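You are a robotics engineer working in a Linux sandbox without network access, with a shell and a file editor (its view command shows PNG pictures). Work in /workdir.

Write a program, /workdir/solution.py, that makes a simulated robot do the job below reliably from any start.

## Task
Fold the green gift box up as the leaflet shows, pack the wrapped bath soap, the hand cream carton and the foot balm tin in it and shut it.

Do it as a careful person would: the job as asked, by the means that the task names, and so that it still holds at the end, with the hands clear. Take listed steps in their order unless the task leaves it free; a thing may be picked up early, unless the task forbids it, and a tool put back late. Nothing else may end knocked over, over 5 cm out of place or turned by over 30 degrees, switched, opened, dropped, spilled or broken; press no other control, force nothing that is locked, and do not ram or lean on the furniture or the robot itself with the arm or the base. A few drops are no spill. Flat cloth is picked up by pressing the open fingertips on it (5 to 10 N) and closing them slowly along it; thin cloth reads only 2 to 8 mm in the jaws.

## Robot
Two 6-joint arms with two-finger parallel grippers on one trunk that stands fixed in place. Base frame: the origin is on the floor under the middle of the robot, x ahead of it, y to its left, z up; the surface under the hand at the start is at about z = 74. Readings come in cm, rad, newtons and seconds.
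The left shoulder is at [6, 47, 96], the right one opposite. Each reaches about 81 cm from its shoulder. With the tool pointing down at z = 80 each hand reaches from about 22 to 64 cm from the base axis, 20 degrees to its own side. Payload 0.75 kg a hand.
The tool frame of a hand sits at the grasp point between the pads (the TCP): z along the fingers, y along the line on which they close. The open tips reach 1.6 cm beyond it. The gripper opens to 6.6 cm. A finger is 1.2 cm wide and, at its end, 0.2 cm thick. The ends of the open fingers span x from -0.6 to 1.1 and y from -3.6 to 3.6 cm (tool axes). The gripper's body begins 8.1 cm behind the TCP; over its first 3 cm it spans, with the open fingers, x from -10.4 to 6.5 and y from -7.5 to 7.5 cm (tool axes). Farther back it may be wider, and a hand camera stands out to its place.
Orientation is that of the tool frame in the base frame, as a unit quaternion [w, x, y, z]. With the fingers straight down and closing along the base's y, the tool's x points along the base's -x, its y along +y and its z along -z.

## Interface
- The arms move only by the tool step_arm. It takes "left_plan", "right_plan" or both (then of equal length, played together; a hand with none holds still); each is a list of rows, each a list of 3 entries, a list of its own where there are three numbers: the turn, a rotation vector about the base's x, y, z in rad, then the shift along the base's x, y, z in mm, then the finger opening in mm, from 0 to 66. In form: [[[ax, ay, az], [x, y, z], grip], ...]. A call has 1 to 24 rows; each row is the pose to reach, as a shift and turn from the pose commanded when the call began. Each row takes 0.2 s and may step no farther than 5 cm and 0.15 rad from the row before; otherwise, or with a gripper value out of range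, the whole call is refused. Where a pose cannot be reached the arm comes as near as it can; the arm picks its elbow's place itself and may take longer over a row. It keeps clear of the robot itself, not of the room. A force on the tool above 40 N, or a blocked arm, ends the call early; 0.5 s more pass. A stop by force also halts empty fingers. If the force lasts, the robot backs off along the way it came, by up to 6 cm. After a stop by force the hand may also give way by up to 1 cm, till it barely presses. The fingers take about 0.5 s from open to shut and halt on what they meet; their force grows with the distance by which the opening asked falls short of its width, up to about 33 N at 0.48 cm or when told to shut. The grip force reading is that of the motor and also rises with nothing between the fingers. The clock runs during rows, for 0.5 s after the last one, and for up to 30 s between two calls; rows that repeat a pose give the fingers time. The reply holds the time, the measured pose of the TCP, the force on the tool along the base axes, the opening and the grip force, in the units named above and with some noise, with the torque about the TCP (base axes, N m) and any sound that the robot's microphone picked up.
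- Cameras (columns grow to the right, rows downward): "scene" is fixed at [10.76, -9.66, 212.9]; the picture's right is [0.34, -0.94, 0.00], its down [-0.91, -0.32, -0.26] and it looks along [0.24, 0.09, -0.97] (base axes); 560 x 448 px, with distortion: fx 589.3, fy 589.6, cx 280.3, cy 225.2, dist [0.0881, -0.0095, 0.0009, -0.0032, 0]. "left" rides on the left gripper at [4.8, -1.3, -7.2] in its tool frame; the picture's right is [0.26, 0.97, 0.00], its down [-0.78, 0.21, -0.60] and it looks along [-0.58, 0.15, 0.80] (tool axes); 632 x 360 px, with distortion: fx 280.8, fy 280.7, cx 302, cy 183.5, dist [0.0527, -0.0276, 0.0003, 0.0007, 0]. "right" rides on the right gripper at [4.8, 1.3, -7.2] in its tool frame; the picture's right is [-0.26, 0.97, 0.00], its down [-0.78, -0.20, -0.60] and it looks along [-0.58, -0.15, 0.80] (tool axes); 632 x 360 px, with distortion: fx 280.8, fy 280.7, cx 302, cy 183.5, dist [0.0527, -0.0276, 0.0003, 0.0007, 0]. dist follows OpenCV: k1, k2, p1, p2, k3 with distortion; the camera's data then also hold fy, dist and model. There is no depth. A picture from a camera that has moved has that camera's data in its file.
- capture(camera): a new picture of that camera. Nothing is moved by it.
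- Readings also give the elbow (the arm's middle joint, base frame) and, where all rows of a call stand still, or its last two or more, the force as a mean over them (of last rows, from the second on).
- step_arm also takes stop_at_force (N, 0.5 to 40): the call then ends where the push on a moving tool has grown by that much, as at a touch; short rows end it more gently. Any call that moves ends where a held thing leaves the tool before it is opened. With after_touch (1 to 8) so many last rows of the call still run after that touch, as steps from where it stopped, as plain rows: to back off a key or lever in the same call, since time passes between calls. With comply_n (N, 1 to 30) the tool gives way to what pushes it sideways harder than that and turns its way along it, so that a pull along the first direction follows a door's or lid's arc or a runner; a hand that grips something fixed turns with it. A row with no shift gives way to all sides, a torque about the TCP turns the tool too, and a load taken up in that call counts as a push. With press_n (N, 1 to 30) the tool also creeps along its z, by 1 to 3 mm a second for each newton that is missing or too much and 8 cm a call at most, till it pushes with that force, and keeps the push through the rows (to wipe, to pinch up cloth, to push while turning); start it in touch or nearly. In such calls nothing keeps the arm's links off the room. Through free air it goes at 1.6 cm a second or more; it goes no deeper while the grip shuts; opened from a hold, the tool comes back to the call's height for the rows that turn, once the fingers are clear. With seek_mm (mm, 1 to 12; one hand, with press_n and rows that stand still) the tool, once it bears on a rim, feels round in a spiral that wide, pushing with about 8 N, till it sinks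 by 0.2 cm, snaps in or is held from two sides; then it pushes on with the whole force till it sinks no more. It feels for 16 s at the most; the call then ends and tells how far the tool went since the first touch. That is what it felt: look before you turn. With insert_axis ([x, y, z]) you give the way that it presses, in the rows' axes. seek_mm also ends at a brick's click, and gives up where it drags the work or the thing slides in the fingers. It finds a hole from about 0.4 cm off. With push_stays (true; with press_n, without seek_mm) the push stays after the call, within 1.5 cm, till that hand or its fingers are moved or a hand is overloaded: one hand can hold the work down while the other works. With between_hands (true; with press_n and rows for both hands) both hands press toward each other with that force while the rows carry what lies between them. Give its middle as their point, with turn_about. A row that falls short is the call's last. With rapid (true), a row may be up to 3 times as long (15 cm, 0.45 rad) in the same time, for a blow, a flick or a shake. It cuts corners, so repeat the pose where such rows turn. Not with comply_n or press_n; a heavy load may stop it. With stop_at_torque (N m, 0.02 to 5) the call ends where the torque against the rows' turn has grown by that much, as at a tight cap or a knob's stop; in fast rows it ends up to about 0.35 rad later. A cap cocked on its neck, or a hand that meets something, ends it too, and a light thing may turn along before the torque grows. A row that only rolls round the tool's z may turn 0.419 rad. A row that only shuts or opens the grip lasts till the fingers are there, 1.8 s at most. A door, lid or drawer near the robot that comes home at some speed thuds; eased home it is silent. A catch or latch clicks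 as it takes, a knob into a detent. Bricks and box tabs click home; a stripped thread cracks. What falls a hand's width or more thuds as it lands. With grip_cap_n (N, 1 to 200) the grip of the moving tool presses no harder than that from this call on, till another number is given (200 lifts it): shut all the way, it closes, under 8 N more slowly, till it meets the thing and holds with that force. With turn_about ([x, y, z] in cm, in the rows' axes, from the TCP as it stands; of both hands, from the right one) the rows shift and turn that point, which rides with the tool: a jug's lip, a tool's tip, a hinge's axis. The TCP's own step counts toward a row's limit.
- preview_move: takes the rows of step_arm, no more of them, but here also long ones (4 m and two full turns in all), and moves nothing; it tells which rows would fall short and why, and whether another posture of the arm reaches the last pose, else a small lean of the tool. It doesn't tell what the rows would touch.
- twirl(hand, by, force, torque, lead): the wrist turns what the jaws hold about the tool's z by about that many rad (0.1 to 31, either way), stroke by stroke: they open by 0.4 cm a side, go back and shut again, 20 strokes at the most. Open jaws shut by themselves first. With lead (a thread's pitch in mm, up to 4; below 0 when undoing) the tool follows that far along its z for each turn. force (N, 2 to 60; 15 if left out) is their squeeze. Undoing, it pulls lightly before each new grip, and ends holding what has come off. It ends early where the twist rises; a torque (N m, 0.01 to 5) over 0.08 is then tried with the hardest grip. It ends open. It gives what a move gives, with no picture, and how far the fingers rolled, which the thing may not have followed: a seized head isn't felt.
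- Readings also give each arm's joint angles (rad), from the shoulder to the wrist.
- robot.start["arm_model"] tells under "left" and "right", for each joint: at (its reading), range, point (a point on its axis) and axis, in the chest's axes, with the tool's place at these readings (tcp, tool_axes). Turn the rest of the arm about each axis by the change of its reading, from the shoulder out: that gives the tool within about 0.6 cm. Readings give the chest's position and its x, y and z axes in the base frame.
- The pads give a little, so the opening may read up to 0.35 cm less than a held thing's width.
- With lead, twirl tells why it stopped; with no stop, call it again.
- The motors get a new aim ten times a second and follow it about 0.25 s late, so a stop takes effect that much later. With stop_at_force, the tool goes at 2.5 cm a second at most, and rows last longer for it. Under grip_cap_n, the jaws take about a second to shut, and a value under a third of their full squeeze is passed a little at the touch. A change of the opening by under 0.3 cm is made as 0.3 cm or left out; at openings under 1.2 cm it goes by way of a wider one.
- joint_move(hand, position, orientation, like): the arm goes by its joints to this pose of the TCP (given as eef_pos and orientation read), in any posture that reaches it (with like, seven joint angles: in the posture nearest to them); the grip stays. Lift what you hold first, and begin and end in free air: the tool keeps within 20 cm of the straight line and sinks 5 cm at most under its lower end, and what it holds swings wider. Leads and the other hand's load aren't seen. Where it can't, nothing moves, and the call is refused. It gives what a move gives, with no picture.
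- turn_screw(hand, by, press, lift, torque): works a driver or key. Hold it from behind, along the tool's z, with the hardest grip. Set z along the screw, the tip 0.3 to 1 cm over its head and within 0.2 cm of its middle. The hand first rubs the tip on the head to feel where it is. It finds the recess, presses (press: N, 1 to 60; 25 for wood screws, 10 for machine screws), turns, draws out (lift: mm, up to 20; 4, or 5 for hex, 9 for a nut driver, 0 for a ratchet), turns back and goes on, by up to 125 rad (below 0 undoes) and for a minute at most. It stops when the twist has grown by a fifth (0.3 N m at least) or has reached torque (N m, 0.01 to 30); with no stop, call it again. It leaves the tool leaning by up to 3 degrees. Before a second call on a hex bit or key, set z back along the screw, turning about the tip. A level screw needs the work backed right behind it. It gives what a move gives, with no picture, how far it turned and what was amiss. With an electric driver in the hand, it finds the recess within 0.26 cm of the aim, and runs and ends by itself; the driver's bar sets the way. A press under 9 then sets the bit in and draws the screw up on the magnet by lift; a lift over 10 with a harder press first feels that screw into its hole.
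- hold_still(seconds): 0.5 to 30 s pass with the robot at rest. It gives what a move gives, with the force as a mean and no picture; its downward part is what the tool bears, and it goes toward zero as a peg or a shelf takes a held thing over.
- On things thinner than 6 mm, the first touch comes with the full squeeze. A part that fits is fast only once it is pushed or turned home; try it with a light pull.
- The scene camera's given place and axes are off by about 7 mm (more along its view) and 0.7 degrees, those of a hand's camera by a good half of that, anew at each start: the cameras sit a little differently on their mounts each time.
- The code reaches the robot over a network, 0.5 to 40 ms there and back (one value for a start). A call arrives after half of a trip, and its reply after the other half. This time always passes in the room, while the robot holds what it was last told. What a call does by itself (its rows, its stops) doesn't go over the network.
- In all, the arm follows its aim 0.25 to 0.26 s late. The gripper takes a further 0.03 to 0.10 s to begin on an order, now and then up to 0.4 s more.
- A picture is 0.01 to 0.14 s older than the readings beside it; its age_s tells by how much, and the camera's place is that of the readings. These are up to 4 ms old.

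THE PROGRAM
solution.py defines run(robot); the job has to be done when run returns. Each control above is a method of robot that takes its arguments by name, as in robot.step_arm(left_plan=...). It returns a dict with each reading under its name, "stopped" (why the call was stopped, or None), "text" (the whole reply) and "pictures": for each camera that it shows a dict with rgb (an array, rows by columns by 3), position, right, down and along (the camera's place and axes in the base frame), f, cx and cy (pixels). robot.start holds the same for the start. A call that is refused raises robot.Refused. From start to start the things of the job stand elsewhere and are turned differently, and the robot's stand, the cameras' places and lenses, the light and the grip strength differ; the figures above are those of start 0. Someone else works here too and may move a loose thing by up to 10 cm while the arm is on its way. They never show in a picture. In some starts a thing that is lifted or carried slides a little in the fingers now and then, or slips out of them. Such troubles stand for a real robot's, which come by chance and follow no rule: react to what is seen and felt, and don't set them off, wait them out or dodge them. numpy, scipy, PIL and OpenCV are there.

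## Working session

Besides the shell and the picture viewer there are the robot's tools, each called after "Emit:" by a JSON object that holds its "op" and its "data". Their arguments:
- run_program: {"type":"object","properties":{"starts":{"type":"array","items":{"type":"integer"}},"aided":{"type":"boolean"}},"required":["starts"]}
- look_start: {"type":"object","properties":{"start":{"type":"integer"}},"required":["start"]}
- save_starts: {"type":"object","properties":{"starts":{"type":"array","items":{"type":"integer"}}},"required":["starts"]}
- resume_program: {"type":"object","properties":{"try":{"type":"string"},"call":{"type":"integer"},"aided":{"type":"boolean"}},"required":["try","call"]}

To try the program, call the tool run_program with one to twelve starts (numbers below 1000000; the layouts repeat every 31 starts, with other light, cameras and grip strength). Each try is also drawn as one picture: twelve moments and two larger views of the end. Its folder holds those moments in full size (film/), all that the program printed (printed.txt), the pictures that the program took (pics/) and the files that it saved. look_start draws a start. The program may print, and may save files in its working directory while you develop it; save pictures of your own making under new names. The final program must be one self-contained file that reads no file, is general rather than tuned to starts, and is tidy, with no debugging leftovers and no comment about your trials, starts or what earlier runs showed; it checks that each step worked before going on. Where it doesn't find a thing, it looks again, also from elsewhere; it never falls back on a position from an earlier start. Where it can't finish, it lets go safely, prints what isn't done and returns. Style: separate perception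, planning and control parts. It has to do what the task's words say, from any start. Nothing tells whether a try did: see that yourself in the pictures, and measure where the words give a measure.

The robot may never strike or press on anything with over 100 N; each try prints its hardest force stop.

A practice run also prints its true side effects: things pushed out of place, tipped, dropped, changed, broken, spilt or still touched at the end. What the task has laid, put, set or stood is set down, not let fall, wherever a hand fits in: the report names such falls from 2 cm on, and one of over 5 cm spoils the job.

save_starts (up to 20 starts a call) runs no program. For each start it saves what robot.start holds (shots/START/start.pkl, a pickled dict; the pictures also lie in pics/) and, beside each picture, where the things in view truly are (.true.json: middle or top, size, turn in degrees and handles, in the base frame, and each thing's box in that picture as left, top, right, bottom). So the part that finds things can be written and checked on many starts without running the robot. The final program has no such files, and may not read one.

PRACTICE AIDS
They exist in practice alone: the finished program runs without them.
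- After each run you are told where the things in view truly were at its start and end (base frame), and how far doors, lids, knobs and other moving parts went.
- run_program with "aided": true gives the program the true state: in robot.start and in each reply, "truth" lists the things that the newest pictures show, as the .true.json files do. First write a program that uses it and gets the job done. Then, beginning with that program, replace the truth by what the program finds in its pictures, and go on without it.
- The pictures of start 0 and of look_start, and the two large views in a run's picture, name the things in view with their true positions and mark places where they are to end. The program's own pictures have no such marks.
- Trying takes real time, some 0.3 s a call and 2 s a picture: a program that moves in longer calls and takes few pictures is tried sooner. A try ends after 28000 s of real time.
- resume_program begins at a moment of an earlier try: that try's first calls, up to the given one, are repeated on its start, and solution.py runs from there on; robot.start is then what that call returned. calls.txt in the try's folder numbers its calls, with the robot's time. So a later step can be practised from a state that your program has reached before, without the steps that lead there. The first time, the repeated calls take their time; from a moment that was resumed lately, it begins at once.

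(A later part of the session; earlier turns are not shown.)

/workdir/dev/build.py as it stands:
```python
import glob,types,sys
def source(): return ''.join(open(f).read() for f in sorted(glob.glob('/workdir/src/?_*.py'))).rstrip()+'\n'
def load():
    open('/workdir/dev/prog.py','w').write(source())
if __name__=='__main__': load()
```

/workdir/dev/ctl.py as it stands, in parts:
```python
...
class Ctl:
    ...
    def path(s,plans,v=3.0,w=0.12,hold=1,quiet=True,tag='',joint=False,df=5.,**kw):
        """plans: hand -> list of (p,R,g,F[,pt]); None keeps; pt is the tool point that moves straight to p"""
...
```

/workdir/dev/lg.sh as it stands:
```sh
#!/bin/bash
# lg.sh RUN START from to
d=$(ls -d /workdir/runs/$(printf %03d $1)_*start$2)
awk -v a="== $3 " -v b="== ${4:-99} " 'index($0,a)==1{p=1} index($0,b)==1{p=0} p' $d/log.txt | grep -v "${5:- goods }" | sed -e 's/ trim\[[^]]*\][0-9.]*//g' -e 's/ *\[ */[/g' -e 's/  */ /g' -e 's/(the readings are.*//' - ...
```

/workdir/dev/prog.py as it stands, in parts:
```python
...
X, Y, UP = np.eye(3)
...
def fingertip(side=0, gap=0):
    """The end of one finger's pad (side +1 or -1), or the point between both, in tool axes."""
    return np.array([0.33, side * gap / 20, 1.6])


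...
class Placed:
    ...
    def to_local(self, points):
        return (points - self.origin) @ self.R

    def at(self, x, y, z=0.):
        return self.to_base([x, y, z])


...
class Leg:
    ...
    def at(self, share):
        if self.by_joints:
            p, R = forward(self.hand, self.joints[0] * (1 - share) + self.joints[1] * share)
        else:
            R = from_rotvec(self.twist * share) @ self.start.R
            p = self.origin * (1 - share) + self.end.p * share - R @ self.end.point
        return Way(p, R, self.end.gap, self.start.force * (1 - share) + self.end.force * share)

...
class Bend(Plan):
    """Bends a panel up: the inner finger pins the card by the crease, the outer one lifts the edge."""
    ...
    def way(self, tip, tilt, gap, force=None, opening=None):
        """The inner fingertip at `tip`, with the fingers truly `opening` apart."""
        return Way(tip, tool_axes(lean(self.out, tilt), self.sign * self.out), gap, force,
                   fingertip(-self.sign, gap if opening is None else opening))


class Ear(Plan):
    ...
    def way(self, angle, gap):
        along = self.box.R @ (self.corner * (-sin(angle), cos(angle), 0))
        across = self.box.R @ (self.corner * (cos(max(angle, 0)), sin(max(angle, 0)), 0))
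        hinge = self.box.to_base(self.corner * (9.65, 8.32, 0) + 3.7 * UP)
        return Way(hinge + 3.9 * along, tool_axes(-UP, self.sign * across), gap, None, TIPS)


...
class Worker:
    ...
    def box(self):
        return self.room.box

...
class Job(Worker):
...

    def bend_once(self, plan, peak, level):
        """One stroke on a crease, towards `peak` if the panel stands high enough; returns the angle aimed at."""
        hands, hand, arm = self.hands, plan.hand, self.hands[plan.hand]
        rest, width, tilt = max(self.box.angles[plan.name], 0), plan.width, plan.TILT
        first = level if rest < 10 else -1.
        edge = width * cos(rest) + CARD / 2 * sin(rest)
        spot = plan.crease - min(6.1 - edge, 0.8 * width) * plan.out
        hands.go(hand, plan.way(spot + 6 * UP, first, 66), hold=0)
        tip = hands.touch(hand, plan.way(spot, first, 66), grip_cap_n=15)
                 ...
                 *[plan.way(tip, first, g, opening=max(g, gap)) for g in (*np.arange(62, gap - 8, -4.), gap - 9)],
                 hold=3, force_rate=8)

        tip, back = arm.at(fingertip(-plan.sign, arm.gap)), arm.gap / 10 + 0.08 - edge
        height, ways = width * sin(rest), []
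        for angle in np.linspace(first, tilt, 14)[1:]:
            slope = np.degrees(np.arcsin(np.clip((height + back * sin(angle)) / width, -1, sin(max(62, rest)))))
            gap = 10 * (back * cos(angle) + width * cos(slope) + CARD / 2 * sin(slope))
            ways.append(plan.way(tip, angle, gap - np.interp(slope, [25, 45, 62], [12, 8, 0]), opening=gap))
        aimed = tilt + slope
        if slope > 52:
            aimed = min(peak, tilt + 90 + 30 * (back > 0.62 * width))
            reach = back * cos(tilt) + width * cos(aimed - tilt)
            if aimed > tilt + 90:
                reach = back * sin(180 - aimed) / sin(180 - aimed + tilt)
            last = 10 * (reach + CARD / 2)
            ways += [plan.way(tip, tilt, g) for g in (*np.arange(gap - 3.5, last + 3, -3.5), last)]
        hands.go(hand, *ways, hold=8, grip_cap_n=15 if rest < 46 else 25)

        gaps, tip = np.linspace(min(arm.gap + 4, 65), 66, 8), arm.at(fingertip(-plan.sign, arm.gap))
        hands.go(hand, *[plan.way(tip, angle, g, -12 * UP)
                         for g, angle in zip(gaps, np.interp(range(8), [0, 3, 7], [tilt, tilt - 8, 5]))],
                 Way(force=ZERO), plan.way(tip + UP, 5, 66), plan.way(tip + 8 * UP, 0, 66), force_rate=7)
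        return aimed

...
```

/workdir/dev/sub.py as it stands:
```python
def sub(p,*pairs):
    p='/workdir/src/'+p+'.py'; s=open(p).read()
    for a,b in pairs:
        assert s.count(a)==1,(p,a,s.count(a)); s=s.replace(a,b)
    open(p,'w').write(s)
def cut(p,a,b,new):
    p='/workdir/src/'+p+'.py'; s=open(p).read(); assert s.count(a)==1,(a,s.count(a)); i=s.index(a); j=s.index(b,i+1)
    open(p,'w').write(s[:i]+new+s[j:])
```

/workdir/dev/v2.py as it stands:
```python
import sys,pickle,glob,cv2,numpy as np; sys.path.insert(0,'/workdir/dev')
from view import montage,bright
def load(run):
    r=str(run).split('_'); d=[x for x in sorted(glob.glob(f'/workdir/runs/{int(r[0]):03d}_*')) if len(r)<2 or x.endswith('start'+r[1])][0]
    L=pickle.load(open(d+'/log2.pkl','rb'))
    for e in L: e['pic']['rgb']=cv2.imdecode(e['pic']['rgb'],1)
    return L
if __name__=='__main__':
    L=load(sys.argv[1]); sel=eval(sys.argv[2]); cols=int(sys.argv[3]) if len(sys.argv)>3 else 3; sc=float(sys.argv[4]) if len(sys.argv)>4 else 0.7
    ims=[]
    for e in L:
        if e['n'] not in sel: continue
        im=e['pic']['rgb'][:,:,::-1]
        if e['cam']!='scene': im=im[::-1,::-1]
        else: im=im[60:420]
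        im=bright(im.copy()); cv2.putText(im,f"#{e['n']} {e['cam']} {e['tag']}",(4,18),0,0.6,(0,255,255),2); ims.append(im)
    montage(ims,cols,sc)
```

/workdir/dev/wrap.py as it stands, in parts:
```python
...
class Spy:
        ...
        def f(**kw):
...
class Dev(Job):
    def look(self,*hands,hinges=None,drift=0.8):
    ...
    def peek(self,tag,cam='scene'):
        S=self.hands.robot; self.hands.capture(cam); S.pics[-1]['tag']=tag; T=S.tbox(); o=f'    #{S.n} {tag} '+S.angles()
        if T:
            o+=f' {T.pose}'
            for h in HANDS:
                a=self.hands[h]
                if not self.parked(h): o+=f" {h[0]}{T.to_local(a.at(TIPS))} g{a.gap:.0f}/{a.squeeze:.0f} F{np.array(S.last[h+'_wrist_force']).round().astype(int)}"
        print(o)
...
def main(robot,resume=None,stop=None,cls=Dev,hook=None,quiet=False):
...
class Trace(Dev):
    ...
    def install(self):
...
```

Emit:
{"op": "resume_program", "data": {"try": "103_start366", "call": 88, "aided": true}}

```text
start 366: the program ran to its end; ended at 207 s after 10 calls; force stops 0; side effects: none; picture: runs/104_start366/film.png
truly, at the start (base frame, cm): green gift box middle [34.4, 21.1, 74.1], turned 48.0 degrees; wrapped bath soap middle [43.8, -4.2, 75.1], turned -27.0 degrees; green gift box inside top [34.2, 21.3, 74.3], turned 48.0 degrees; hand cream carton middle [55.9, -20.6, 75.1], turned 92.0 degrees; foot balm tin middle [53.4, 2.3, 75.1], turned -116.0 degrees; green gift box right side middle [42.6, 30.3, 74.1], turned to 0.0 degrees (shut 90.0, open 0.0); green gift box right front ear middle [51.0, 22.7, 74.1], turned to -0.0 degrees (shut 90.0, open 0.0); green gift box right back ear middle [34.3, 37.8, 74.1], turned to 0.0 degrees (shut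 90.0, open 0.0); green gift box front wall middle [42.8, 13.5, 74.1], turned to -0.0 degrees (shut 90.0, open 0.0); leaflet middle [66.1, 36.0, 87.3], turned -53.0 degrees; green gift box wall top middle [45.0, 11.5, 74.1], turned to -0.0 degrees (shut 90.0, open 0.0); green gift box back wall middle [26.0, 28.7, 74.1], turned to -0.0 degrees (shut 90.0, open 0.0); green gift box inner wall middle [47.2, 9.6, 74.1], turned to -0.0 degrees (shut 90.0, open 0.0); green gift box left side middle [26.1, 12.0, 74.1], turned to 0.0 degrees (shut 90.0, open 0.0); green gift box right lid wing middle [25.3, 44.6, 74.1], turned to 0.0 degrees (shut 90.0, open 0.0); green gift box left front ear middle [34.5, 4.5, 74.1], turned to -0.0 degrees (shut 90.0, open 0.0)
truly, at the end (base frame, cm): green gift box middle [33.8, 23.4, 74.1], turned 51.0 degrees; wrapped bath soap middle [43.8, -4.2, 75.1], turned -27.0 degrees; green gift box inside top [33.6, 23.5, 74.3], turned 51.0 degrees; hand cream carton middle [55.9, -20.6, 75.1], turned 92.0 degrees; foot balm tin middle [53.4, 2.3, 75.1], turned -116.0 degrees; green gift box left side middle [26.3, 14.0, 75.5], turned to 30.8 degrees (shut 90.0, open 0.0); green gift box left front ear middle [35.1, 7.0, 75.5], turned to -0.0 degrees (shut 90.0, open 0.0); green gift box left back ear middle [17.5, 21.1, 75.5], turned to -0.9 degrees (shut 90.0, open 0.0); green gift box front wall middle [42.6, 16.3, 74.2], turned to 0.2 degrees (shut 90.0, open 0.0); green gift box back wall middle [25.0, 30.4, 74.1], turned to 0.0 degrees (shut 90.0, open 0.0); green gift box wall top middle [44.9, 14.4, 74.2], turned to -0.1 degrees (shut 90.0, open 0.0); green gift box inner wall middle [47.2, 12.6, 74.2], turned to -0.1 degrees (shut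 90.0, open 0.0); green gift box left lid wing middle [9.2, 28.6, 74.2], turned to 0.2 degrees (shut 90.0, open 0.0); green gift box right side middle [41.5, 33.0, 74.2], turned to 0.0 degrees (shut 90.0, open 0.0); green gift box lid middle [16.5, 37.2, 74.2], turned to -0.0 degrees (shut 90.0, open 0.0); green gift box right front ear middle [50.3, 25.9, 74.2], turned to 0.1 degrees (shut 90.0, open 0.0)
truly, parts that move: green gift box right side turns from 90 (shut) to 0 (open) degrees: 0 at the start, 0 to 0 on the way, 0 at the end; green gift box right front ear turns from 90 (shut) to 0 (open) degrees: -0 at the start, -0 to 0.1 on the way, 0.1 at the end; green gift box right back ear turns from 90 (shut) to 0 (open) degrees: 0 at the start, 0 to 0.1 on the way, 0.1 at the end; green gift box front wall turns from 90 (shut) to 0 (open) degrees: -0 at the start, -0 to 0.3 on the way, 0.2 at the end; green gift box wall top turns from 90 (shut) to 0 (open) degrees: -0 at the start, -0.1 to -0 on the way, -0.1 at the end; green gift box back wall turns from 90 (shut) to 0 (open) degrees: -0 at the start, -0 to 0.4 on the way, 0 at the end; green gift box inner wall turns from 90 (shut) to 0 (open) degrees: -0 at the start, -0.1 to -0 on the way, -0.1 at the end; green gift box left side turns from 90 (shut) to 0 (open) degrees: 0 at the start, 0 to 61.4 on the way, 30.8 at the end
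31.12394202885748 [ 59.2  19.7 107.5   1.   54.   17.7]
      #90 L1917 l +[-8.23  0.16  6.5 ] -[-14.67   0.09   6.4 ] g64/66/0 F[0 0 2] T[33.8  22.9  50.17] ls=30
      #94 L1922 l +[-8.16  0.11  0.36] -[-13.52   0.09   0.24] g54/52/6 F[ 2 -1 28] T[33.8  22.9  50.16] ls=36
      #96 L1940 l +[-9.48  0.17  0.57] -[-12.73   0.34   4.09] g48/38/16 F[ -6 -10  29] T[33.8  23.1  50.53] ls=61
      #98 L1943 l +[-9.45  0.33  8.63] -[-16.05   0.28   8.63] g66/66/0 F[ 0  0 -3] T[33.8  23.4  51.24] ls=31
87.29767451048662
#98 [7s] ls=31
```

```bash
cd /workdir; python3 - <<'EOF'
import sys; sys.path.insert(0,'dev')
from sub import *
sub('g_job',("""            ways.append(plan.way(tip, angle, gap - np.interp(slope, [25, 45, 62], [12, 8, 0]), opening=gap))
""","""            ways.append(plan.way(tip, angle, gap - np.interp(slope, [25, 45, 62], [12, 8, 0]),
                                 -22 * UP - brace * min(max(angle, 0) / 25, 1) * plan.out, gap))
"""),("def bend_once(self, plan, peak, level):","def bend_once(self, plan, peak, level, brace=0):"))
EOF
python3 dev/build.py; cat > solution.py <<'EOF'
import sys; sys.path.insert(0,'/workdir/dev')
from wrap import *
class T(Trace):
    who=('bend_once',); show=('left side',); cam='left'
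def hook(job):
    job.install()
    for br in (5,9,9):
        plan=Bend(job.box,'left side','left',-1,0)
        print(br,job.bend_once(plan,139,-2,br)); job.look('left',hinges={'left side':(-3,125)},drift=1.5)
def run(robot): main(robot,resume=(103,88,366),cls=T,hook=hook)
EOF
```

```text
(no output)
```

Emit:
{"op": "resume_program", "data": {"try": "103_start366", "call": 88, "aided": true}}

```text
start 366: the program ran to its end; ended at 243 s after 42 calls; force stops 0; side effects: none; picture: runs/105_start366/film.png
truly, at the start (base frame, cm): green gift box middle [34.4, 21.1, 74.1], turned 48.0 degrees; wrapped bath soap middle [43.8, -4.2, 75.1], turned -27.0 degrees; green gift box inside top [34.2, 21.3, 74.3], turned 48.0 degrees; hand cream carton middle [55.9, -20.6, 75.1], turned 92.0 degrees; foot balm tin middle [53.4, 2.3, 75.1], turned -116.0 degrees; green gift box right side middle [42.6, 30.3, 74.1], turned to 0.0 degrees (shut 90.0, open 0.0); green gift box right front ear middle [51.0, 22.7, 74.1], turned to -0.0 degrees (shut 90.0, open 0.0); green gift box right back ear middle [34.3, 37.8, 74.1], turned to 0.0 degrees (shut 90.0, open 0.0); green gift box front wall middle [42.8, 13.5, 74.1], turned to -0.0 degrees (shut 90.0, open 0.0); leaflet middle [66.1, 36.0, 87.3], turned -53.0 degrees; green gift box wall top middle [45.0, 11.5, 74.1], turned to -0.0 degrees (shut 90.0, open 0.0); green gift box back wall middle [26.0, 28.7, 74.1], turned to -0.0 degrees (shut 90.0, open 0.0); green gift box inner wall middle [47.2, 9.6, 74.1], turned to -0.0 degrees (shut 90.0, open 0.0); green gift box left side middle [26.1, 12.0, 74.1], turned to 0.0 degrees (shut 90.0, open 0.0); green gift box right lid wing middle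 [25.3, 44.6, 74.1], turned to 0.0 degrees (shut 90.0, open 0.0); green gift box left front ear middle [34.5, 4.5, 74.1], turned to -0.0 degrees (shut 90.0, open 0.0)
truly, at the end (base frame, cm): green gift box middle [33.8, 24.9, 74.1], turned 55.0 degrees; wrapped bath soap middle [43.8, -4.2, 75.1], turned -27.0 degrees; green gift box inside top [33.6, 25.0, 74.3], turned 55.0 degrees; hand cream carton middle [55.9, -20.6, 75.1], turned 92.0 degrees; foot balm tin middle [53.4, 2.3, 75.1], turned -116.0 degrees; green gift box left side middle [27.0, 15.1, 75.6], turned to 31.9 degrees (shut 90.0, open 0.0); green gift box left front ear middle [36.2, 8.7, 75.5], turned to -0.0 degrees (shut 90.0, open 0.0); green gift box left back ear middle [17.7, 21.6, 75.5], turned to -0.9 degrees (shut 90.0, open 0.0); green gift box front wall middle [43.1, 18.4, 74.2], turned to 0.2 degrees (shut 90.0, open 0.0); green gift box back wall middle [24.5, 31.4, 74.2], turned to 0.0 degrees (shut 90.0, open 0.0); green gift box wall top middle [45.5, 16.7, 74.2], turned to -0.1 degrees (shut 90.0, open 0.0); green gift box inner wall middle [47.9, 15.0, 74.2], turned to -0.1 degrees (shut 90.0, open 0.0); green gift box left lid wing middle [8.9, 28.6, 74.2], turned to 0.3 degrees (shut 90.0, open 0.0); green gift box right side middle [40.9, 35.0, 74.2], turned to 0.2 degrees (shut 90.0, open 0.0); green gift box lid middle [15.7, 37.6, 74.2], turned to -0.0 degrees (shut 90.0, open 0.0); green gift box right front ear middle [50.1, 28.5, 74.2], turned to 0.1 degrees (shut 90.0, open 0.0)
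truly, parts that move: green gift box right side turns from 90 (shut) to 0 (open) degrees: 0 at the start, 0 to 0.2 on the way, 0.2 at the end; green gift box right front ear turns from 90 (shut) to 0 (open) degrees: -0 at the start, -0 to 0.1 on the way, 0.1 at the end; green gift box right back ear turns from 90 (shut) to 0 (open) degrees: 0 at the start, 0 to 0 on the way, 0 at the end; green gift box front wall turns from 90 (shut) to 0 (open) degrees: -0 at the start, -0 to 0.3 on the way, 0.2 at the end; green gift box wall top turns from 90 (shut) to 0 (open) degrees: -0 at the start, -0.1 to -0 on the way, -0.1 at the end; green gift box back wall turns from 90 (shut) to 0 (open) degrees: -0 at the start, -0 to 0.6 on the way, 0 at the end; green gift box inner wall turns from 90 (shut) to 0 (open) degrees: -0 at the start, -0.1 to -0 on the way, -0.1 at the end; green gift box left side turns from 90 (shut) to 0 (open) degrees: 0 at the start, 0 to 62.1 on the way, 31.9 at the end
      #90 L1917 l +[-8.23  0.18  6.55] -[-14.66   0.14   6.45] g64/66/0 F[0 0 1] T[33.8  22.9  50.17] ls=30
      #94 L1922 l +[-8.14  0.14  0.37] -[-13.5    0.12   0.25] g54/52/6 F[ 1  0 28] T[33.8  22.9  50.14] ls=36
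      #96 L1941 l +[-9.45  0.14  0.53] -[-12.73   0.32   4.04] g48/38/16 F[ -9 -12  28] T[33.8  23.1  50.85] ls=61
      #98 L1944 l +[-9.38  0.34  8.57] -[-15.94   0.3    8.57] g66/66/0 F[ 0  0 -2] T[33.8 23.3 51.1] ls=31
5 87.29767451048662
  #100 hook l [33.9 23.1 50.6] e[ 0.1 -0.2 -0.5] ls=32/31 trim[0.1 0.  0.1]0.3 w0.000
      #102 L1917 l +[-8.02  0.23  6.1 ] -[-14.58   0.19   5.99] g66/66/0 F[ 1 -1  2] T[33.8 23.3 51.1] ls=31
      #109 L1922 l +[-8.14  0.    0.34] -[-13.45  -0.     0.2 ] g53/51/6 F[ 2 -1 21] T[33.7  23.3  51.06] ls=37
      #111 L1941 l +[-8.99  0.06  0.49] -[-12.27   0.2    3.98] g48/38/16 F[ -9 -14  27] T[33.7  24.   53.28] ls=62
      #113 L1944 l +[-9.05  0.19  8.82] -[-15.65   0.17   8.83] g66/66/0 F[ 0  0 -2] T[33.8 24.4 53.4] ls=31
9 88.15103854811363
  #115 hook l [33.9 24.2 53. ] e[ 0.1 -0.2 -0.4] ls=33/31 trim[0.1 0.1 0.1]0.3 w0.000
      #117 L1917 l +[-8.07  0.08  6.38] -[-14.67   0.07   6.27] g66/66/0 F[ 0 -1  2] T[33.8 24.4 53.4] ls=31
      #124 L1922 l +[-8.03 -0.04  0.45] -[-13.43  -0.02   0.3 ] g54/52/8 F[ 2  1 26] T[33.8  24.4  53.41] ls=37
      #126 L1941 l +[-9.39 -0.12  0.63] -[-12.61   0.12   4.17] g48/38/16 F[-12 -16  28] T[33.8  24.7  54.21] ls=62
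      #128 L1944 l +[-9.5  -0.02  8.65] -[-15.94   0.03   8.69] g64/66/0 F[ 0  0 -3] T[33.8  24.9  54.95] ls=32
9 90.63397740678677
  #130 hook l [33.9 24.6 54.5] e[ 0.1 -0.3 -0.4] ls=33/32 trim[-0.   0.1  0.1]0.3 w0.000
#130 [27s] ls=32
```

```bash
cd /workdir; for d in runs/099_* runs/103_*; do [ -f $d/log.txt ] || continue; echo -n "$(basename $d) "; grep -E " bend .* [lr]s=" $d/log.txt | grep -oE " [lr]s=[-0-9/]+" | sed -e 's/s=.*\//:/' | tr -d '\n'; echo; done
python3 - <<'EOF'
import sys; sys.path.insert(0,'dev')
from sub import *
sub('g_job',("""            ways.append(plan.way(tip, angle, gap - np.interp(slope, [25, 45, 62], [12, 8, 0]),
                                 -22 * UP - brace * min(max(angle, 0) / 25, 1) * plan.out, gap))
""","""            ways.append(plan.way(tip, angle, gap - np.interp(slope, [25, 45, 62], [12, 8, 0]), opening=gap))
"""),("def bend_once(self, plan, peak, level, brace=0):","def bend_once(self, plan, peak, level, squeeze=15):"),
("hold=8, grip_cap_n=15 if rest < 46 else 25)","hold=8, grip_cap_n=squeeze if rest < 46 else 25)"))
EOF
python3 dev/build.py; cat > solution.py <<'EOF'
import sys; sys.path.insert(0,'/workdir/dev')
from wrap import *
class T(Trace):
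    who=('bend_once',); show=('left side',); cam='left'
def hook(job):
    job.install()
    H=job.hands; f=H.go
    def go(hand,*ways,**kw):
        if kw.get('hold')==8 and job.split:
            for i in range(0,len(ways),3):
                f(hand,*ways[i:i+3],**{**kw,'hold':0}); job.peek('part','left'); a=H['left']; print('         ',job.box.to_local(a.at(fingertip(1,a.gap))),job.box.to_local(a.at(fingertip(-1,a.gap))),a.goal.gap)
        else: f(hand,*ways,**kw)
    H.go=go
    for br,job.split in ((15,1),(24,0),(24,0)):
        plan=Bend(job.box,'left side','left',-1,0)
        print(br,job.bend_once(plan,139,-2,br)); job.look('left',hinges={'left side':(-3,125)},drift=1.5)
def run(robot): main(robot,resume=(103,88,366),cls=T,hook=hook)
EOF
```

```text
099_start310  l:8 r:6 r:26 r:39 r:57 r:77 r:82 l:34 l:51 l:78 l:82
099_start311  l:11 l:28 l:42 l:77 l:82 r:11 r:30 r:46 r:79 r:84
099_start312  r:15 r:32 r:50 r:78 r:82 l:24 l:47 l:80
099_start313  l:13 l:30 l:49 l:78 l:84 r:10 r:31 r:50 r:78 r:83
099_start317 
099_start318  r:0 r:4 r:23 r:36 r:50 r:78 r:80 l:19 l:35 l:54 l:78 l:82
099_start320  r:8 r:27 r:41 r:76 r:82 l:21 l:36 l:55 l:78 l:83
099_start335  l:7 l:13 l:27 l:30 l:35 l:57 l:79 r:10 r:28 r:47 r:77 r:82
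103_start341  l:8 l:26 l:50 l:78 r:6 r:26 r:41 r:58 r:78 r:83
103_start343  l:22 l:38 l:80 r:30 r:52 r:80 r:85
103_start345  l:7 l:25 l:45 l:78 l:83 r:5 r:22 r:51 r:78 r:82
103_start347  l:8 l:26 l:40 l:76 l:83 r:14 r:31 r:47 r:80
103_start348  l:8 l:28 l:43 l:76 l:80 r:11 r:31 r:49 r:79 r:85
103_start350  l:8 l:28 l:49 l:79 r:28 r:46 r:77 r:82
103_start352  r:11 r:29 r:54 r:79 l:31 l:50 l:80
103_start366  l:9 l:16 l:27 l:29 l:30 l:30 l:30 l:30 l:30 l:30 l:32 l:31
```

Emit:
{"op": "resume_program", "data": {"try": "103_start366", "call": 88, "aided": true}}

```text
start 366: the program ran to its end; ended at 208 s after 18 calls; force stops 1, the hardest at 42 N; side effects: gb box is still touched; picture: runs/106_start366/film.png
truly, at the start (base frame, cm): green gift box middle [34.4, 21.1, 74.1], turned 48.0 degrees; wrapped bath soap middle [43.8, -4.2, 75.1], turned -27.0 degrees; green gift box inside top [34.2, 21.3, 74.3], turned 48.0 degrees; hand cream carton middle [55.9, -20.6, 75.1], turned 92.0 degrees; foot balm tin middle [53.4, 2.3, 75.1], turned -116.0 degrees; green gift box right side middle [42.6, 30.3, 74.1], turned to 0.0 degrees (shut 90.0, open 0.0); green gift box right front ear middle [51.0, 22.7, 74.1], turned to -0.0 degrees (shut 90.0, open 0.0); green gift box right back ear middle [34.3, 37.8, 74.1], turned to 0.0 degrees (shut 90.0, open 0.0); green gift box front wall middle [42.8, 13.5, 74.1], turned to -0.0 degrees (shut 90.0, open 0.0); leaflet middle [66.1, 36.0, 87.3], turned -53.0 degrees; green gift box wall top middle [45.0, 11.5, 74.1], turned to -0.0 degrees (shut 90.0, open 0.0); green gift box back wall middle [26.0, 28.7, 74.1], turned to -0.0 degrees (shut 90.0, open 0.0); green gift box inner wall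 middle [47.2, 9.6, 74.1], turned to -0.0 degrees (shut 90.0, open 0.0); green gift box left side middle [26.1, 12.0, 74.1], turned to 0.0 degrees (shut 90.0, open 0.0); green gift box right lid wing middle [25.3, 44.6, 74.1], turned to 0.0 degrees (shut 90.0, open 0.0); green gift box left front ear middle [34.5, 4.5, 74.1], turned to -0.0 degrees (shut 90.0, open 0.0)
truly, at the end (base frame, cm): green gift box middle [33.8, 23.2, 74.1], turned 51.0 degrees; wrapped bath soap middle [43.8, -4.2, 75.1], turned -27.0 degrees; green gift box inside top [33.7, 23.3, 74.3], turned 51.0 degrees; hand cream carton middle [55.9, -20.6, 75.1], turned 92.0 degrees; foot balm tin middle [53.4, 2.3, 75.1], turned -116.0 degrees; green gift box left side middle [26.3, 13.9, 75.5], turned to 29.7 degrees (shut 90.0, open 0.0); green gift box left front ear middle [35.0, 6.8, 75.5], turned to -0.0 degrees (shut 90.0, open 0.0); green gift box left back ear middle [17.6, 21.0, 75.4], turned to -0.2 degrees (shut 90.0, open 0.0); green gift box front wall middle [42.6, 16.0, 74.2], turned to 0.2 degrees (shut 90.0, open 0.0); green gift box back wall middle [25.1, 30.3, 74.2], turned to 0.2 degrees (shut 90.0, open 0.0); green gift box wall top middle [45.0, 14.2, 74.2], turned to -0.1 degrees (shut 90.0, open 0.0); green gift box inner wall middle [47.2, 12.3, 74.2], turned to -0.1 degrees (shut 90.0, open 0.0); green gift box right side middle [41.6, 32.7, 74.2], turned to 0.0 degrees (shut 90.0, open 0.0); green gift box left lid wing middle [9.3, 28.6, 74.2], turned to 0.2 degrees (shut 90.0, open 0.0); green gift box lid middle [16.7, 37.1, 74.2], turned to -0.2 degrees (shut 90.0, open 0.0); green gift box right front ear middle [50.3, 25.6, 74.2], turned to 0.1 degrees (shut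 90.0, open 0.0)
truly, parts that move: green gift box right side turns from 90 (shut) to 0 (open) degrees: 0 at the start, 0 to 0 on the way, 0 at the end; green gift box right front ear turns from 90 (shut) to 0 (open) degrees: -0 at the start, -0 to 0.1 on the way, 0.1 at the end; green gift box right back ear turns from 90 (shut) to 0 (open) degrees: 0 at the start, 0 to 0 on the way, 0 at the end; green gift box front wall turns from 90 (shut) to 0 (open) degrees: -0 at the start, -0 to 0.2 on the way, 0.2 at the end; green gift box wall top turns from 90 (shut) to 0 (open) degrees: -0 at the start, -0.1 to -0 on the way, -0.1 at the end; green gift box back wall turns from 90 (shut) to 0 (open) degrees: -0 at the start, -0 to 0.4 on the way, 0.2 at the end; green gift box inner wall turns from 90 (shut) to 0 (open) degrees: -0 at the start, -0.1 to -0 on the way, -0.1 at the end; green gift box left side turns from 90 (shut) to 0 (open) degrees: 0 at the start, 0 to 60.5 on the way, 29.7 at the end
    #97 part lbe=-4 ls=48 [33.8 22.9 50.1] l[-10.9  -0.3   0.8] g52/15 F[-2  0 36]
          [-8.2 -0.2  0.4] [-13.4  -0.1   1.3] 43.161627966612784
    #99 part lbe=-5 ls=52 [33.8 22.9 50.1] l[-11.   -0.3   1.4] g55/15 F[-5  1 32]
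          [-8.3 -0.2  0.4] [-13.5  -0.1   2.4] 42.07247470277308
    #101 part lbe=-6 ls=56 [33.9 23.1 50.5] l[-11.6  -0.2   1.7] g46/11 F[-6 -7 26]
          [-9.4 -0.2  0.5] [-13.2  -0.1   3. ] 40.65396479348601
    #103 part lbe=-6 ls=57 [33.9 23.1 50.5] l[-11.5  -0.2   2.2] g48/15 F[-8 -6 32]
          [-9.5 -0.2  0.5] [-13.   -0.    3.9] 38.97732566646681
    #105 part lbe=-7 ls=60 [33.8 23.1 50.6] l[-11.3  -0.3   2.2] g49/16 F[-8 -6 34]
          [-9.4 -0.2  0.5] [-12.7  -0.    4. ] 38.37592319042855
    !106 ['stopped in row 2 (left hand): the force on the tool passed its limit at 42 N (the readings are from after the ']
FAILED Setback('a move was stopped: stopped in row 2 (left hand): the force on the tool passed its limit at 42 N (the readings are from after the stop); the commanded pose is now the measured one')
#106 [10s] ls=30
```

```bash
cd /workdir; ls runs/106_start366/film | head -20; grep -n "STAND" src/*.py | head; python3 dev/v2.py 103_366 "[34,35,76,77,87,88]" 3 0.85
```

```text
00_191s.png
01_191s.png
02_191s.png
03_201s.png
04_201s.png
05_201s.png
06_201s.png
07_201s.png
08_201s.png
09_208s.png
10_208s.png
11_208s.png
src/b_model.py:11:STAND_FRONT, STAND_TOP = 17.4, 88.
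src/d_plan.py:309:        free = np.minimum(np.maximum(middles[..., 0] - STAND_FRONT, middles[..., 2] - STAND_TOP),
src/d_plan.py:351:        return np.min([self.leaflet.distance(cloud).min(1), cloud[..., 0].min(1) - STAND_FRONT,
```

View /workdir/tmp/v.png

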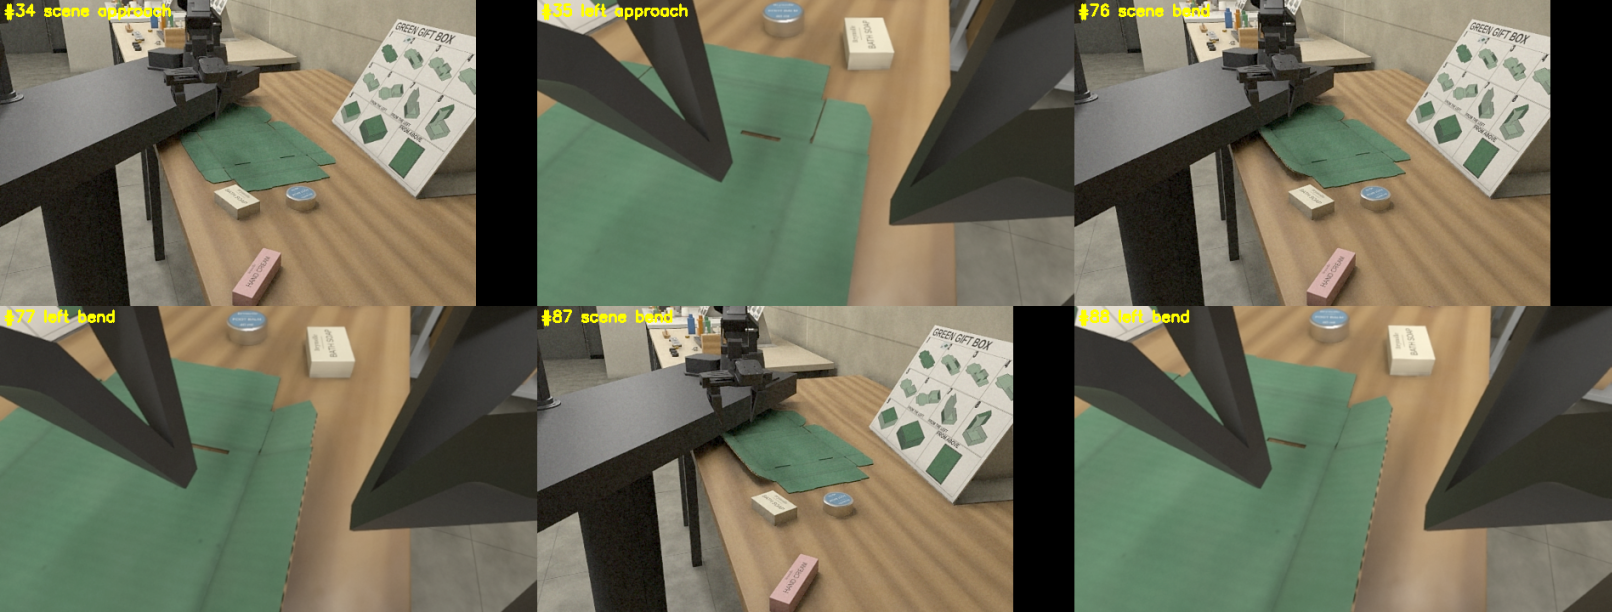

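```bash
cd /workdir; dev/lg.sh 103 348 2 4 | grep -v " bend "; echo; dev/lg.sh 103 343 2 3| grep -v " bend "; echo;  dev/lg.sh 103 343 13 14; echo; dev/lg.sh 103 350 3 4| grep -v " bend "; sed -n 1,86p src/b_model.py
```

```text
== 2 #31 raise the first side[52s] 
 move Drag ('right', 1, 45, 35)[27.4 19.7 25.8] ->[42.5 -16. 25.8]
 #89 approach r[27.4 19.7 25.8] e[-0.1 -0.1 0.1] w0.004
 #99 move_box r[40.9 -12. 27.3] e[0.1 0.1 0.1] w0.006
Trying again: no hand can get at the box there.
 #103 persist[40.9 -12.1 27.3] e[0.1 0. 0.1] w0.000
 move Drag ('right', 1, 0, 0)[40.9 -12.1 27.3] ->[42.5 -16. 27.3]
 #107 approach r[40.9 -12. 27.3] e[0.1 0.1 0.1] w0.001
 #115 move_box r[41.9 -14.9 26.7] e[0.1 0. 0.1] w0.002
 plan Bend ('left side', 'right', -1, 3) 2.2 
 #119 approach r[41.9 -14.9 26.7] e[0.1 0. 0.1] ls=27/0 lbe=-16/0 lfe=-6/0 w0.006
== 3 #169 raise the second side[153s] lbe=-5 lfe=-5 ls=80
 plan Bend ('right side', 'right', -1, -3) 1.3 
 #174 approach r[41.4 -15.1 25.9] e[-0. -0. -0.1] rs=2/0 rbe=-0/0 rfe=-2/0 w0.000
 !182['stopped in row 9 (right hand): force at 45 N 
Trying again: a move was stopped: stopped in row 9 (right hand): force at 45 N 
 #186 persist[41.3 -15.1 26. ] e[-0. -0.1 -0.1] rs=0/0 rbe=-2/0 rfe=-0/1 w0.000
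 plan Bend ('right side', 'right', -1, -3) 1.4 
 #190 approach r[41.3 -15. 26. ] e[-0. -0. -0.1] rs=2/0 rbe=-0/0 rfe=-1/1 w0.000
 !192['right hand out of reach, approached as far as the arm can: row 2 (row 2: joint 2 at its end (1 is at the shoul']
Trying again: a move was stopped: out of reach.
 #195 persist[41.2 -15.1 25.9] e[-0.1 -0.1 0. ] rs=-0/0 rbe=-2/0 rfe=0/1 w0.000
 plan Bend ('right side', 'right', -1, -3) 1.4 
 #199 approach r[41.2 -15.1 25.9] e[-0.1 -0.1 -0. ] rs=3/-0 rbe=-1/0 rfe=-2/1 w0.000
 !206['right hand out of reach, approached as far as the arm can: row 2 (row 2: joint 2 at its end (1 is at the shoul']
Trying again: a move was stopped: out of reach.
 bearings right[-1.7 -0.9 -2.4]
 #211 persist[40.2 -15.6 24.6] e[-0. -0.1 0.1] rs=0/0 rbe=-2/0 rfe=-0/1 w0.000
 plan Bend ('right side', 'right', -1, 0) 2.3 
 #215 approach r[40.2 -15.5 24.6] e[-0. -0. 0.] rs=2/0 rbe=0/0 rfe=-1/1 w0.000
 !222['right hand out of reach, approached as far as the arm can: row 2 (row 2: joint 2 at its end (1 is at the shoul']
Trying again: a move was stopped: out of reach.
 bearings right[-1. -0.6 -2.2]
 #227 persist[40. -15.6 24.3] e[-0. -0. 0.] rs=-0/0 rbe=-2/0 rfe=-0/1 w0.000
 plan Bend ('right side', 'right', -1, 0) 2.6 
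 #231 approach r[40. -15.6 24.4] e[-0. -0. -0.1] rs=2/0 rbe=-0/0 rfe=-1/1 w0.000

== 2 #31 raise the first side[51s] 
 move Drag ('left', 1, 0, 0)[47.7 13.5 -14.5] ->[41. 14. -14.5]
 #35 approach l[47.7 13.5 -14.5] e[0.4 -0.4 -0.2] w0.000
 #43 move_box l[41.7 14.5 -17.5] e[0.4 -0.3 -0.3] w0.000
 plan Bend ('right side', 'left', 1, 3) 1.6 
 #47 approach l[41.7 14.5 -17.5] e[0.4 -0.3 -0.3] rs=-1/0 rbe=1/0 rfe=-1/0 w0.000
 !54['left hand out of reach, approached as far as the arm can: row 2 (row 2: joint 2 at its end (1 is at the should']
Trying again: a move was stopped: out of reach.
 bearings left[-1.2 1.4 -3.1]
 #59 persist[40.8 15.1 -17.3] e[0.4 -0.3 -0.3] rs=24/0 rbe=7/0 rfe=9/0 w0.000
 plan Bend ('left side', 'left', 1, 0) 3.2 
 #63 approach l[40.8 15. -17.3] e[0.4 -0.4 -0.3] ls=4/0 lbe=1/0 lfe=9/-0 w0.000
 !92['stopped in row 14 (left hand): force at 40 N 
Trying again: a move was stopped: stopped in row 14 (left hand): force at 40 N 
 #96 persist[41.5 14.8 -17.4] e[0.4 -0.3 -0.3] rs=26/0 rbe=4/0 rfe=9/0 ls=52/52 lbe=1/0 lfe=1/0 w0.000
 plan Bend ('left side', 'left', 1, 0) 2.4 
 #100 approach l[41.5 14.8 -17.3] e[0.4 -0.3 -0.3] ls=52/52 lbe=1/0 lfe=1/0 w0.000

== 13 #525 pack the soap[471s] bw=21 fw=90 iw=92 lbe=88 lfe=90 llw=89 ls=89 lf=70 rbe=88 rfe=90 rlw=90 rs=89 wt=87
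 !534['right hand out of reach, approached as far as the arm can: row 3 (row 3: joint 2 at its end (1 is at the shoul']
Trying again: a move was stopped: out of reach.
 #538 persist[35.2 2.1 -8. ] e[0.5 0. -0.2] w0.004
 bearings right[-0.7 0.4 -1.1]
 !545['right hand out of reach, approached as far as the arm can: row 3 (row 3: joint 2 at its end (1 is at the shoul']
Trying again: a move was stopped: out of reach.
 #549 persist[35.2 2.1 -8. ] e[0.5 0. -0.2] w0.004
 bearings right[-0.4 -0.2 -1.2]
 #606 put r[35.2 2.2 -7.9] e[0.5 0.1 0. ] w0.004

== 3 #106 raise the second side[121s] lbe=-3 lfe=-3 ls=79
 plan Bend ('right side', 'left', 1, 3) 1.5 
 #111 approach l[42.2 13.4 -10.3] e[0.3 -0.6 -0.7] rs=-1/0 rbe=-3/0 rfe=-0/0 w0.000
 !119['stopped in row 8 (left hand): force at 43 N 
Trying again: a move was stopped: stopped in row 8 (left hand): force at 43 N 
 #123 persist[42. 13.4 -10.2] e[0.2 -0.7 -0.6] rs=17/8 rbe=7/0 rfe=6/0 w0.000
 plan Bend ('right side', 'left', 1, 3) 1.6 
 #127 approach l[42. 13.5 -10.3] e[0.2 -0.6 -0.7] rs=7/8 rbe=3/0 rfe=1/0 w0.000
 !134['left hand out of reach, approached as far as the arm can: row 2 (row 2: joint 2 at its end (1 is at the should']
Trying again: a move was stopped: out of reach.
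 bearings left[-1.7 0.9 -2.8]
 #139 persist[40.9 13.9 -9.7] e[0.2 -0.6 -0.6] rs=16/8 rbe=6/0 rfe=2/0 w0.000
 plan Bend ('right side', 'left', 1, 3) 3.5 
 #143 approach l[40.9 13.9 -9.7] e[0.2 -0.6 -0.7] rs=9/8 rbe=6/0 rfe=1/0 w0.000
# ---------------------------------------------------------------- models

HANDS = ('left', 'right')
OTHER = {'left': 'right', 'right': 'left'}
MIRROR = {'left': -1, 'right': 1}
SHOULDER = {'left': np.array([6., 47., 96.]), 'right': np.array([6., -47., 96.])}
UPPER_ARM, ELBOW_OFFSET, FOREARM, HAND_LENGTH = np.hypot(30, 6), np.arctan2(6, 30), 30., 20.
JOINT_LOW = np.array([-3.054, -1.815, ELBOW_OFFSET + 0.15, -3.054, 0.15, -3.054])
JOINT_HIGH = np.array([3.054, 1.222, 3.107, 3.054, 2.155, 3.054])
SAG = np.radians([0, -1.5, -0.42, 0, -0.1, 0])
STAND_FRONT, STAND_TOP = 17.4, 88.


def forward(hand, q):
    """Place and axes of the tool at these joint angles."""
    m = MIRROR[hand]
    base = spin(UP, m * q[0])
    forearm = base @ spin(Y, q[1] + q[2])
    R = forearm @ spin(UP, m * q[3]) @ spin(Y, q[4]) @ spin(UP, m * q[5])
    elbow = SHOULDER[hand] + (base @ spin(Y, q[1] + ELBOW_OFFSET))[:, 2] * UPPER_ARM
    return elbow + forearm[:, 2] * FOREARM + R[:, 2] * HAND_LENGTH, R


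def inverse(hand, p, R):
    """Joint angles for a pose or a stack of poses; out of reach, the elbow is straight."""
    m = MIRROR[hand]
    wrist = p - R[..., 2] * HAND_LENGTH - SHOULDER[hand]
    span = norm(wrist)
    base = np.arctan2(wrist[..., 1], wrist[..., 0])
    tilt = np.arctan2(norm(wrist[..., :2]), wrist[..., 2])

    def corner(a, b):
        return np.arccos(np.clip((a * a + span * span - b * b) / (2 * a * span), -1, 1))

    upper, fore = tilt - corner(UPPER_ARM, FOREARM), tilt + corner(FOREARM, UPPER_ARM)
    M = np.swapaxes(spin(UP, base) @ spin(Y, fore), -1, -2) @ R
    return np.stack([m * base, upper - ELBOW_OFFSET, fore - upper + ELBOW_OFFSET,
                     m * np.arctan2(M[..., 1, 2], M[..., 0, 2]),
                     np.arccos(np.clip(M[..., 2, 2], -1, 1)),
                     m * np.arctan2(M[..., 2, 1], -M[..., 2, 0])], -1)


def jacobian(hand, q, point=ZERO):
    """How a point of the tool shifts, and the tool turns, with each joint."""
    p, R = forward(hand, q)
    moved = [forward(hand, q + step) for step in np.eye(6) * 1e-5]
    return np.array([np.r_[a - p + (B - R) @ point, (B @ R.T)[(2, 0, 1), (1, 2, 0)]] for a, B in moved]).T / 1e-5


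def fingertip(side=0, gap=0):
    """The end of one finger's pad (side +1 or -1), or the point between both, in tool axes."""
    return np.array([0.33, side * gap / 20, 1.6])


TIPS = fingertip()


def hand_balls(hand, gap):
    """Balls (x, y, z, radius in tool axes) that cover a hand; the first six are its fingers."""
    balls = [(x, side * (gap / 20 + y), z, r) for side in (-1, 1)
             for x, y, z, r in ((0.3, 0.3, 0.6, 0.9), (0, 0.9, -1.9, 1.7), (-0.2, 1.6, -5, 2.8))]
    balls += [(-0.2, y, -8.5, 2.4) for y in (-5.8, -2, 2, 5.8)]
    balls += [(-8.7, 0, -11.6, 3.5), (-4.5, 0, -12, 2), (4.9, 1.3 * MIRROR[hand], -8.2, 1.7),
              (-0.6, 0, -12, 3.6), (-0.6, 0, -16, 3.6), (0, 0, -20.5, 3.4)]
    return np.array(balls)


def arm_balls(hand, p, R, gap):
    """Middles and radii of balls that cover the hand and the forearm, for one pose or a stack."""
    balls, q = hand_balls(hand, gap), inverse(hand, p, R)
    middles = p[..., None, :] + balls[:, :3] @ np.swapaxes(R, -1, -2)
    forearm = (spin(UP, MIRROR[hand] * q[..., 0]) @ spin(Y, q[..., 1] + q[..., 2]))[..., 2]
    back = np.array([4.5, 9, 14, 20, 28])[:, None]
    middles = np.concatenate([middles, (p - R[..., 2] * HAND_LENGTH)[..., None, :]
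                              - back * forearm[..., None, :]], -2)
    return middles, np.r_[balls[:, 3], [3.2] * len(back)]


CARD = 0.28
Panel = namedtuple('Panel', 'parent crease outward outline')


def cut_blank():
    """The panels of the flat blank, each with its crease and its anticlockwise outline."""
    def band(x0, y0, x1, y1):
        return [(x0, y0), (x1, y1), (-x1, y1), (-x0, y0)]
```

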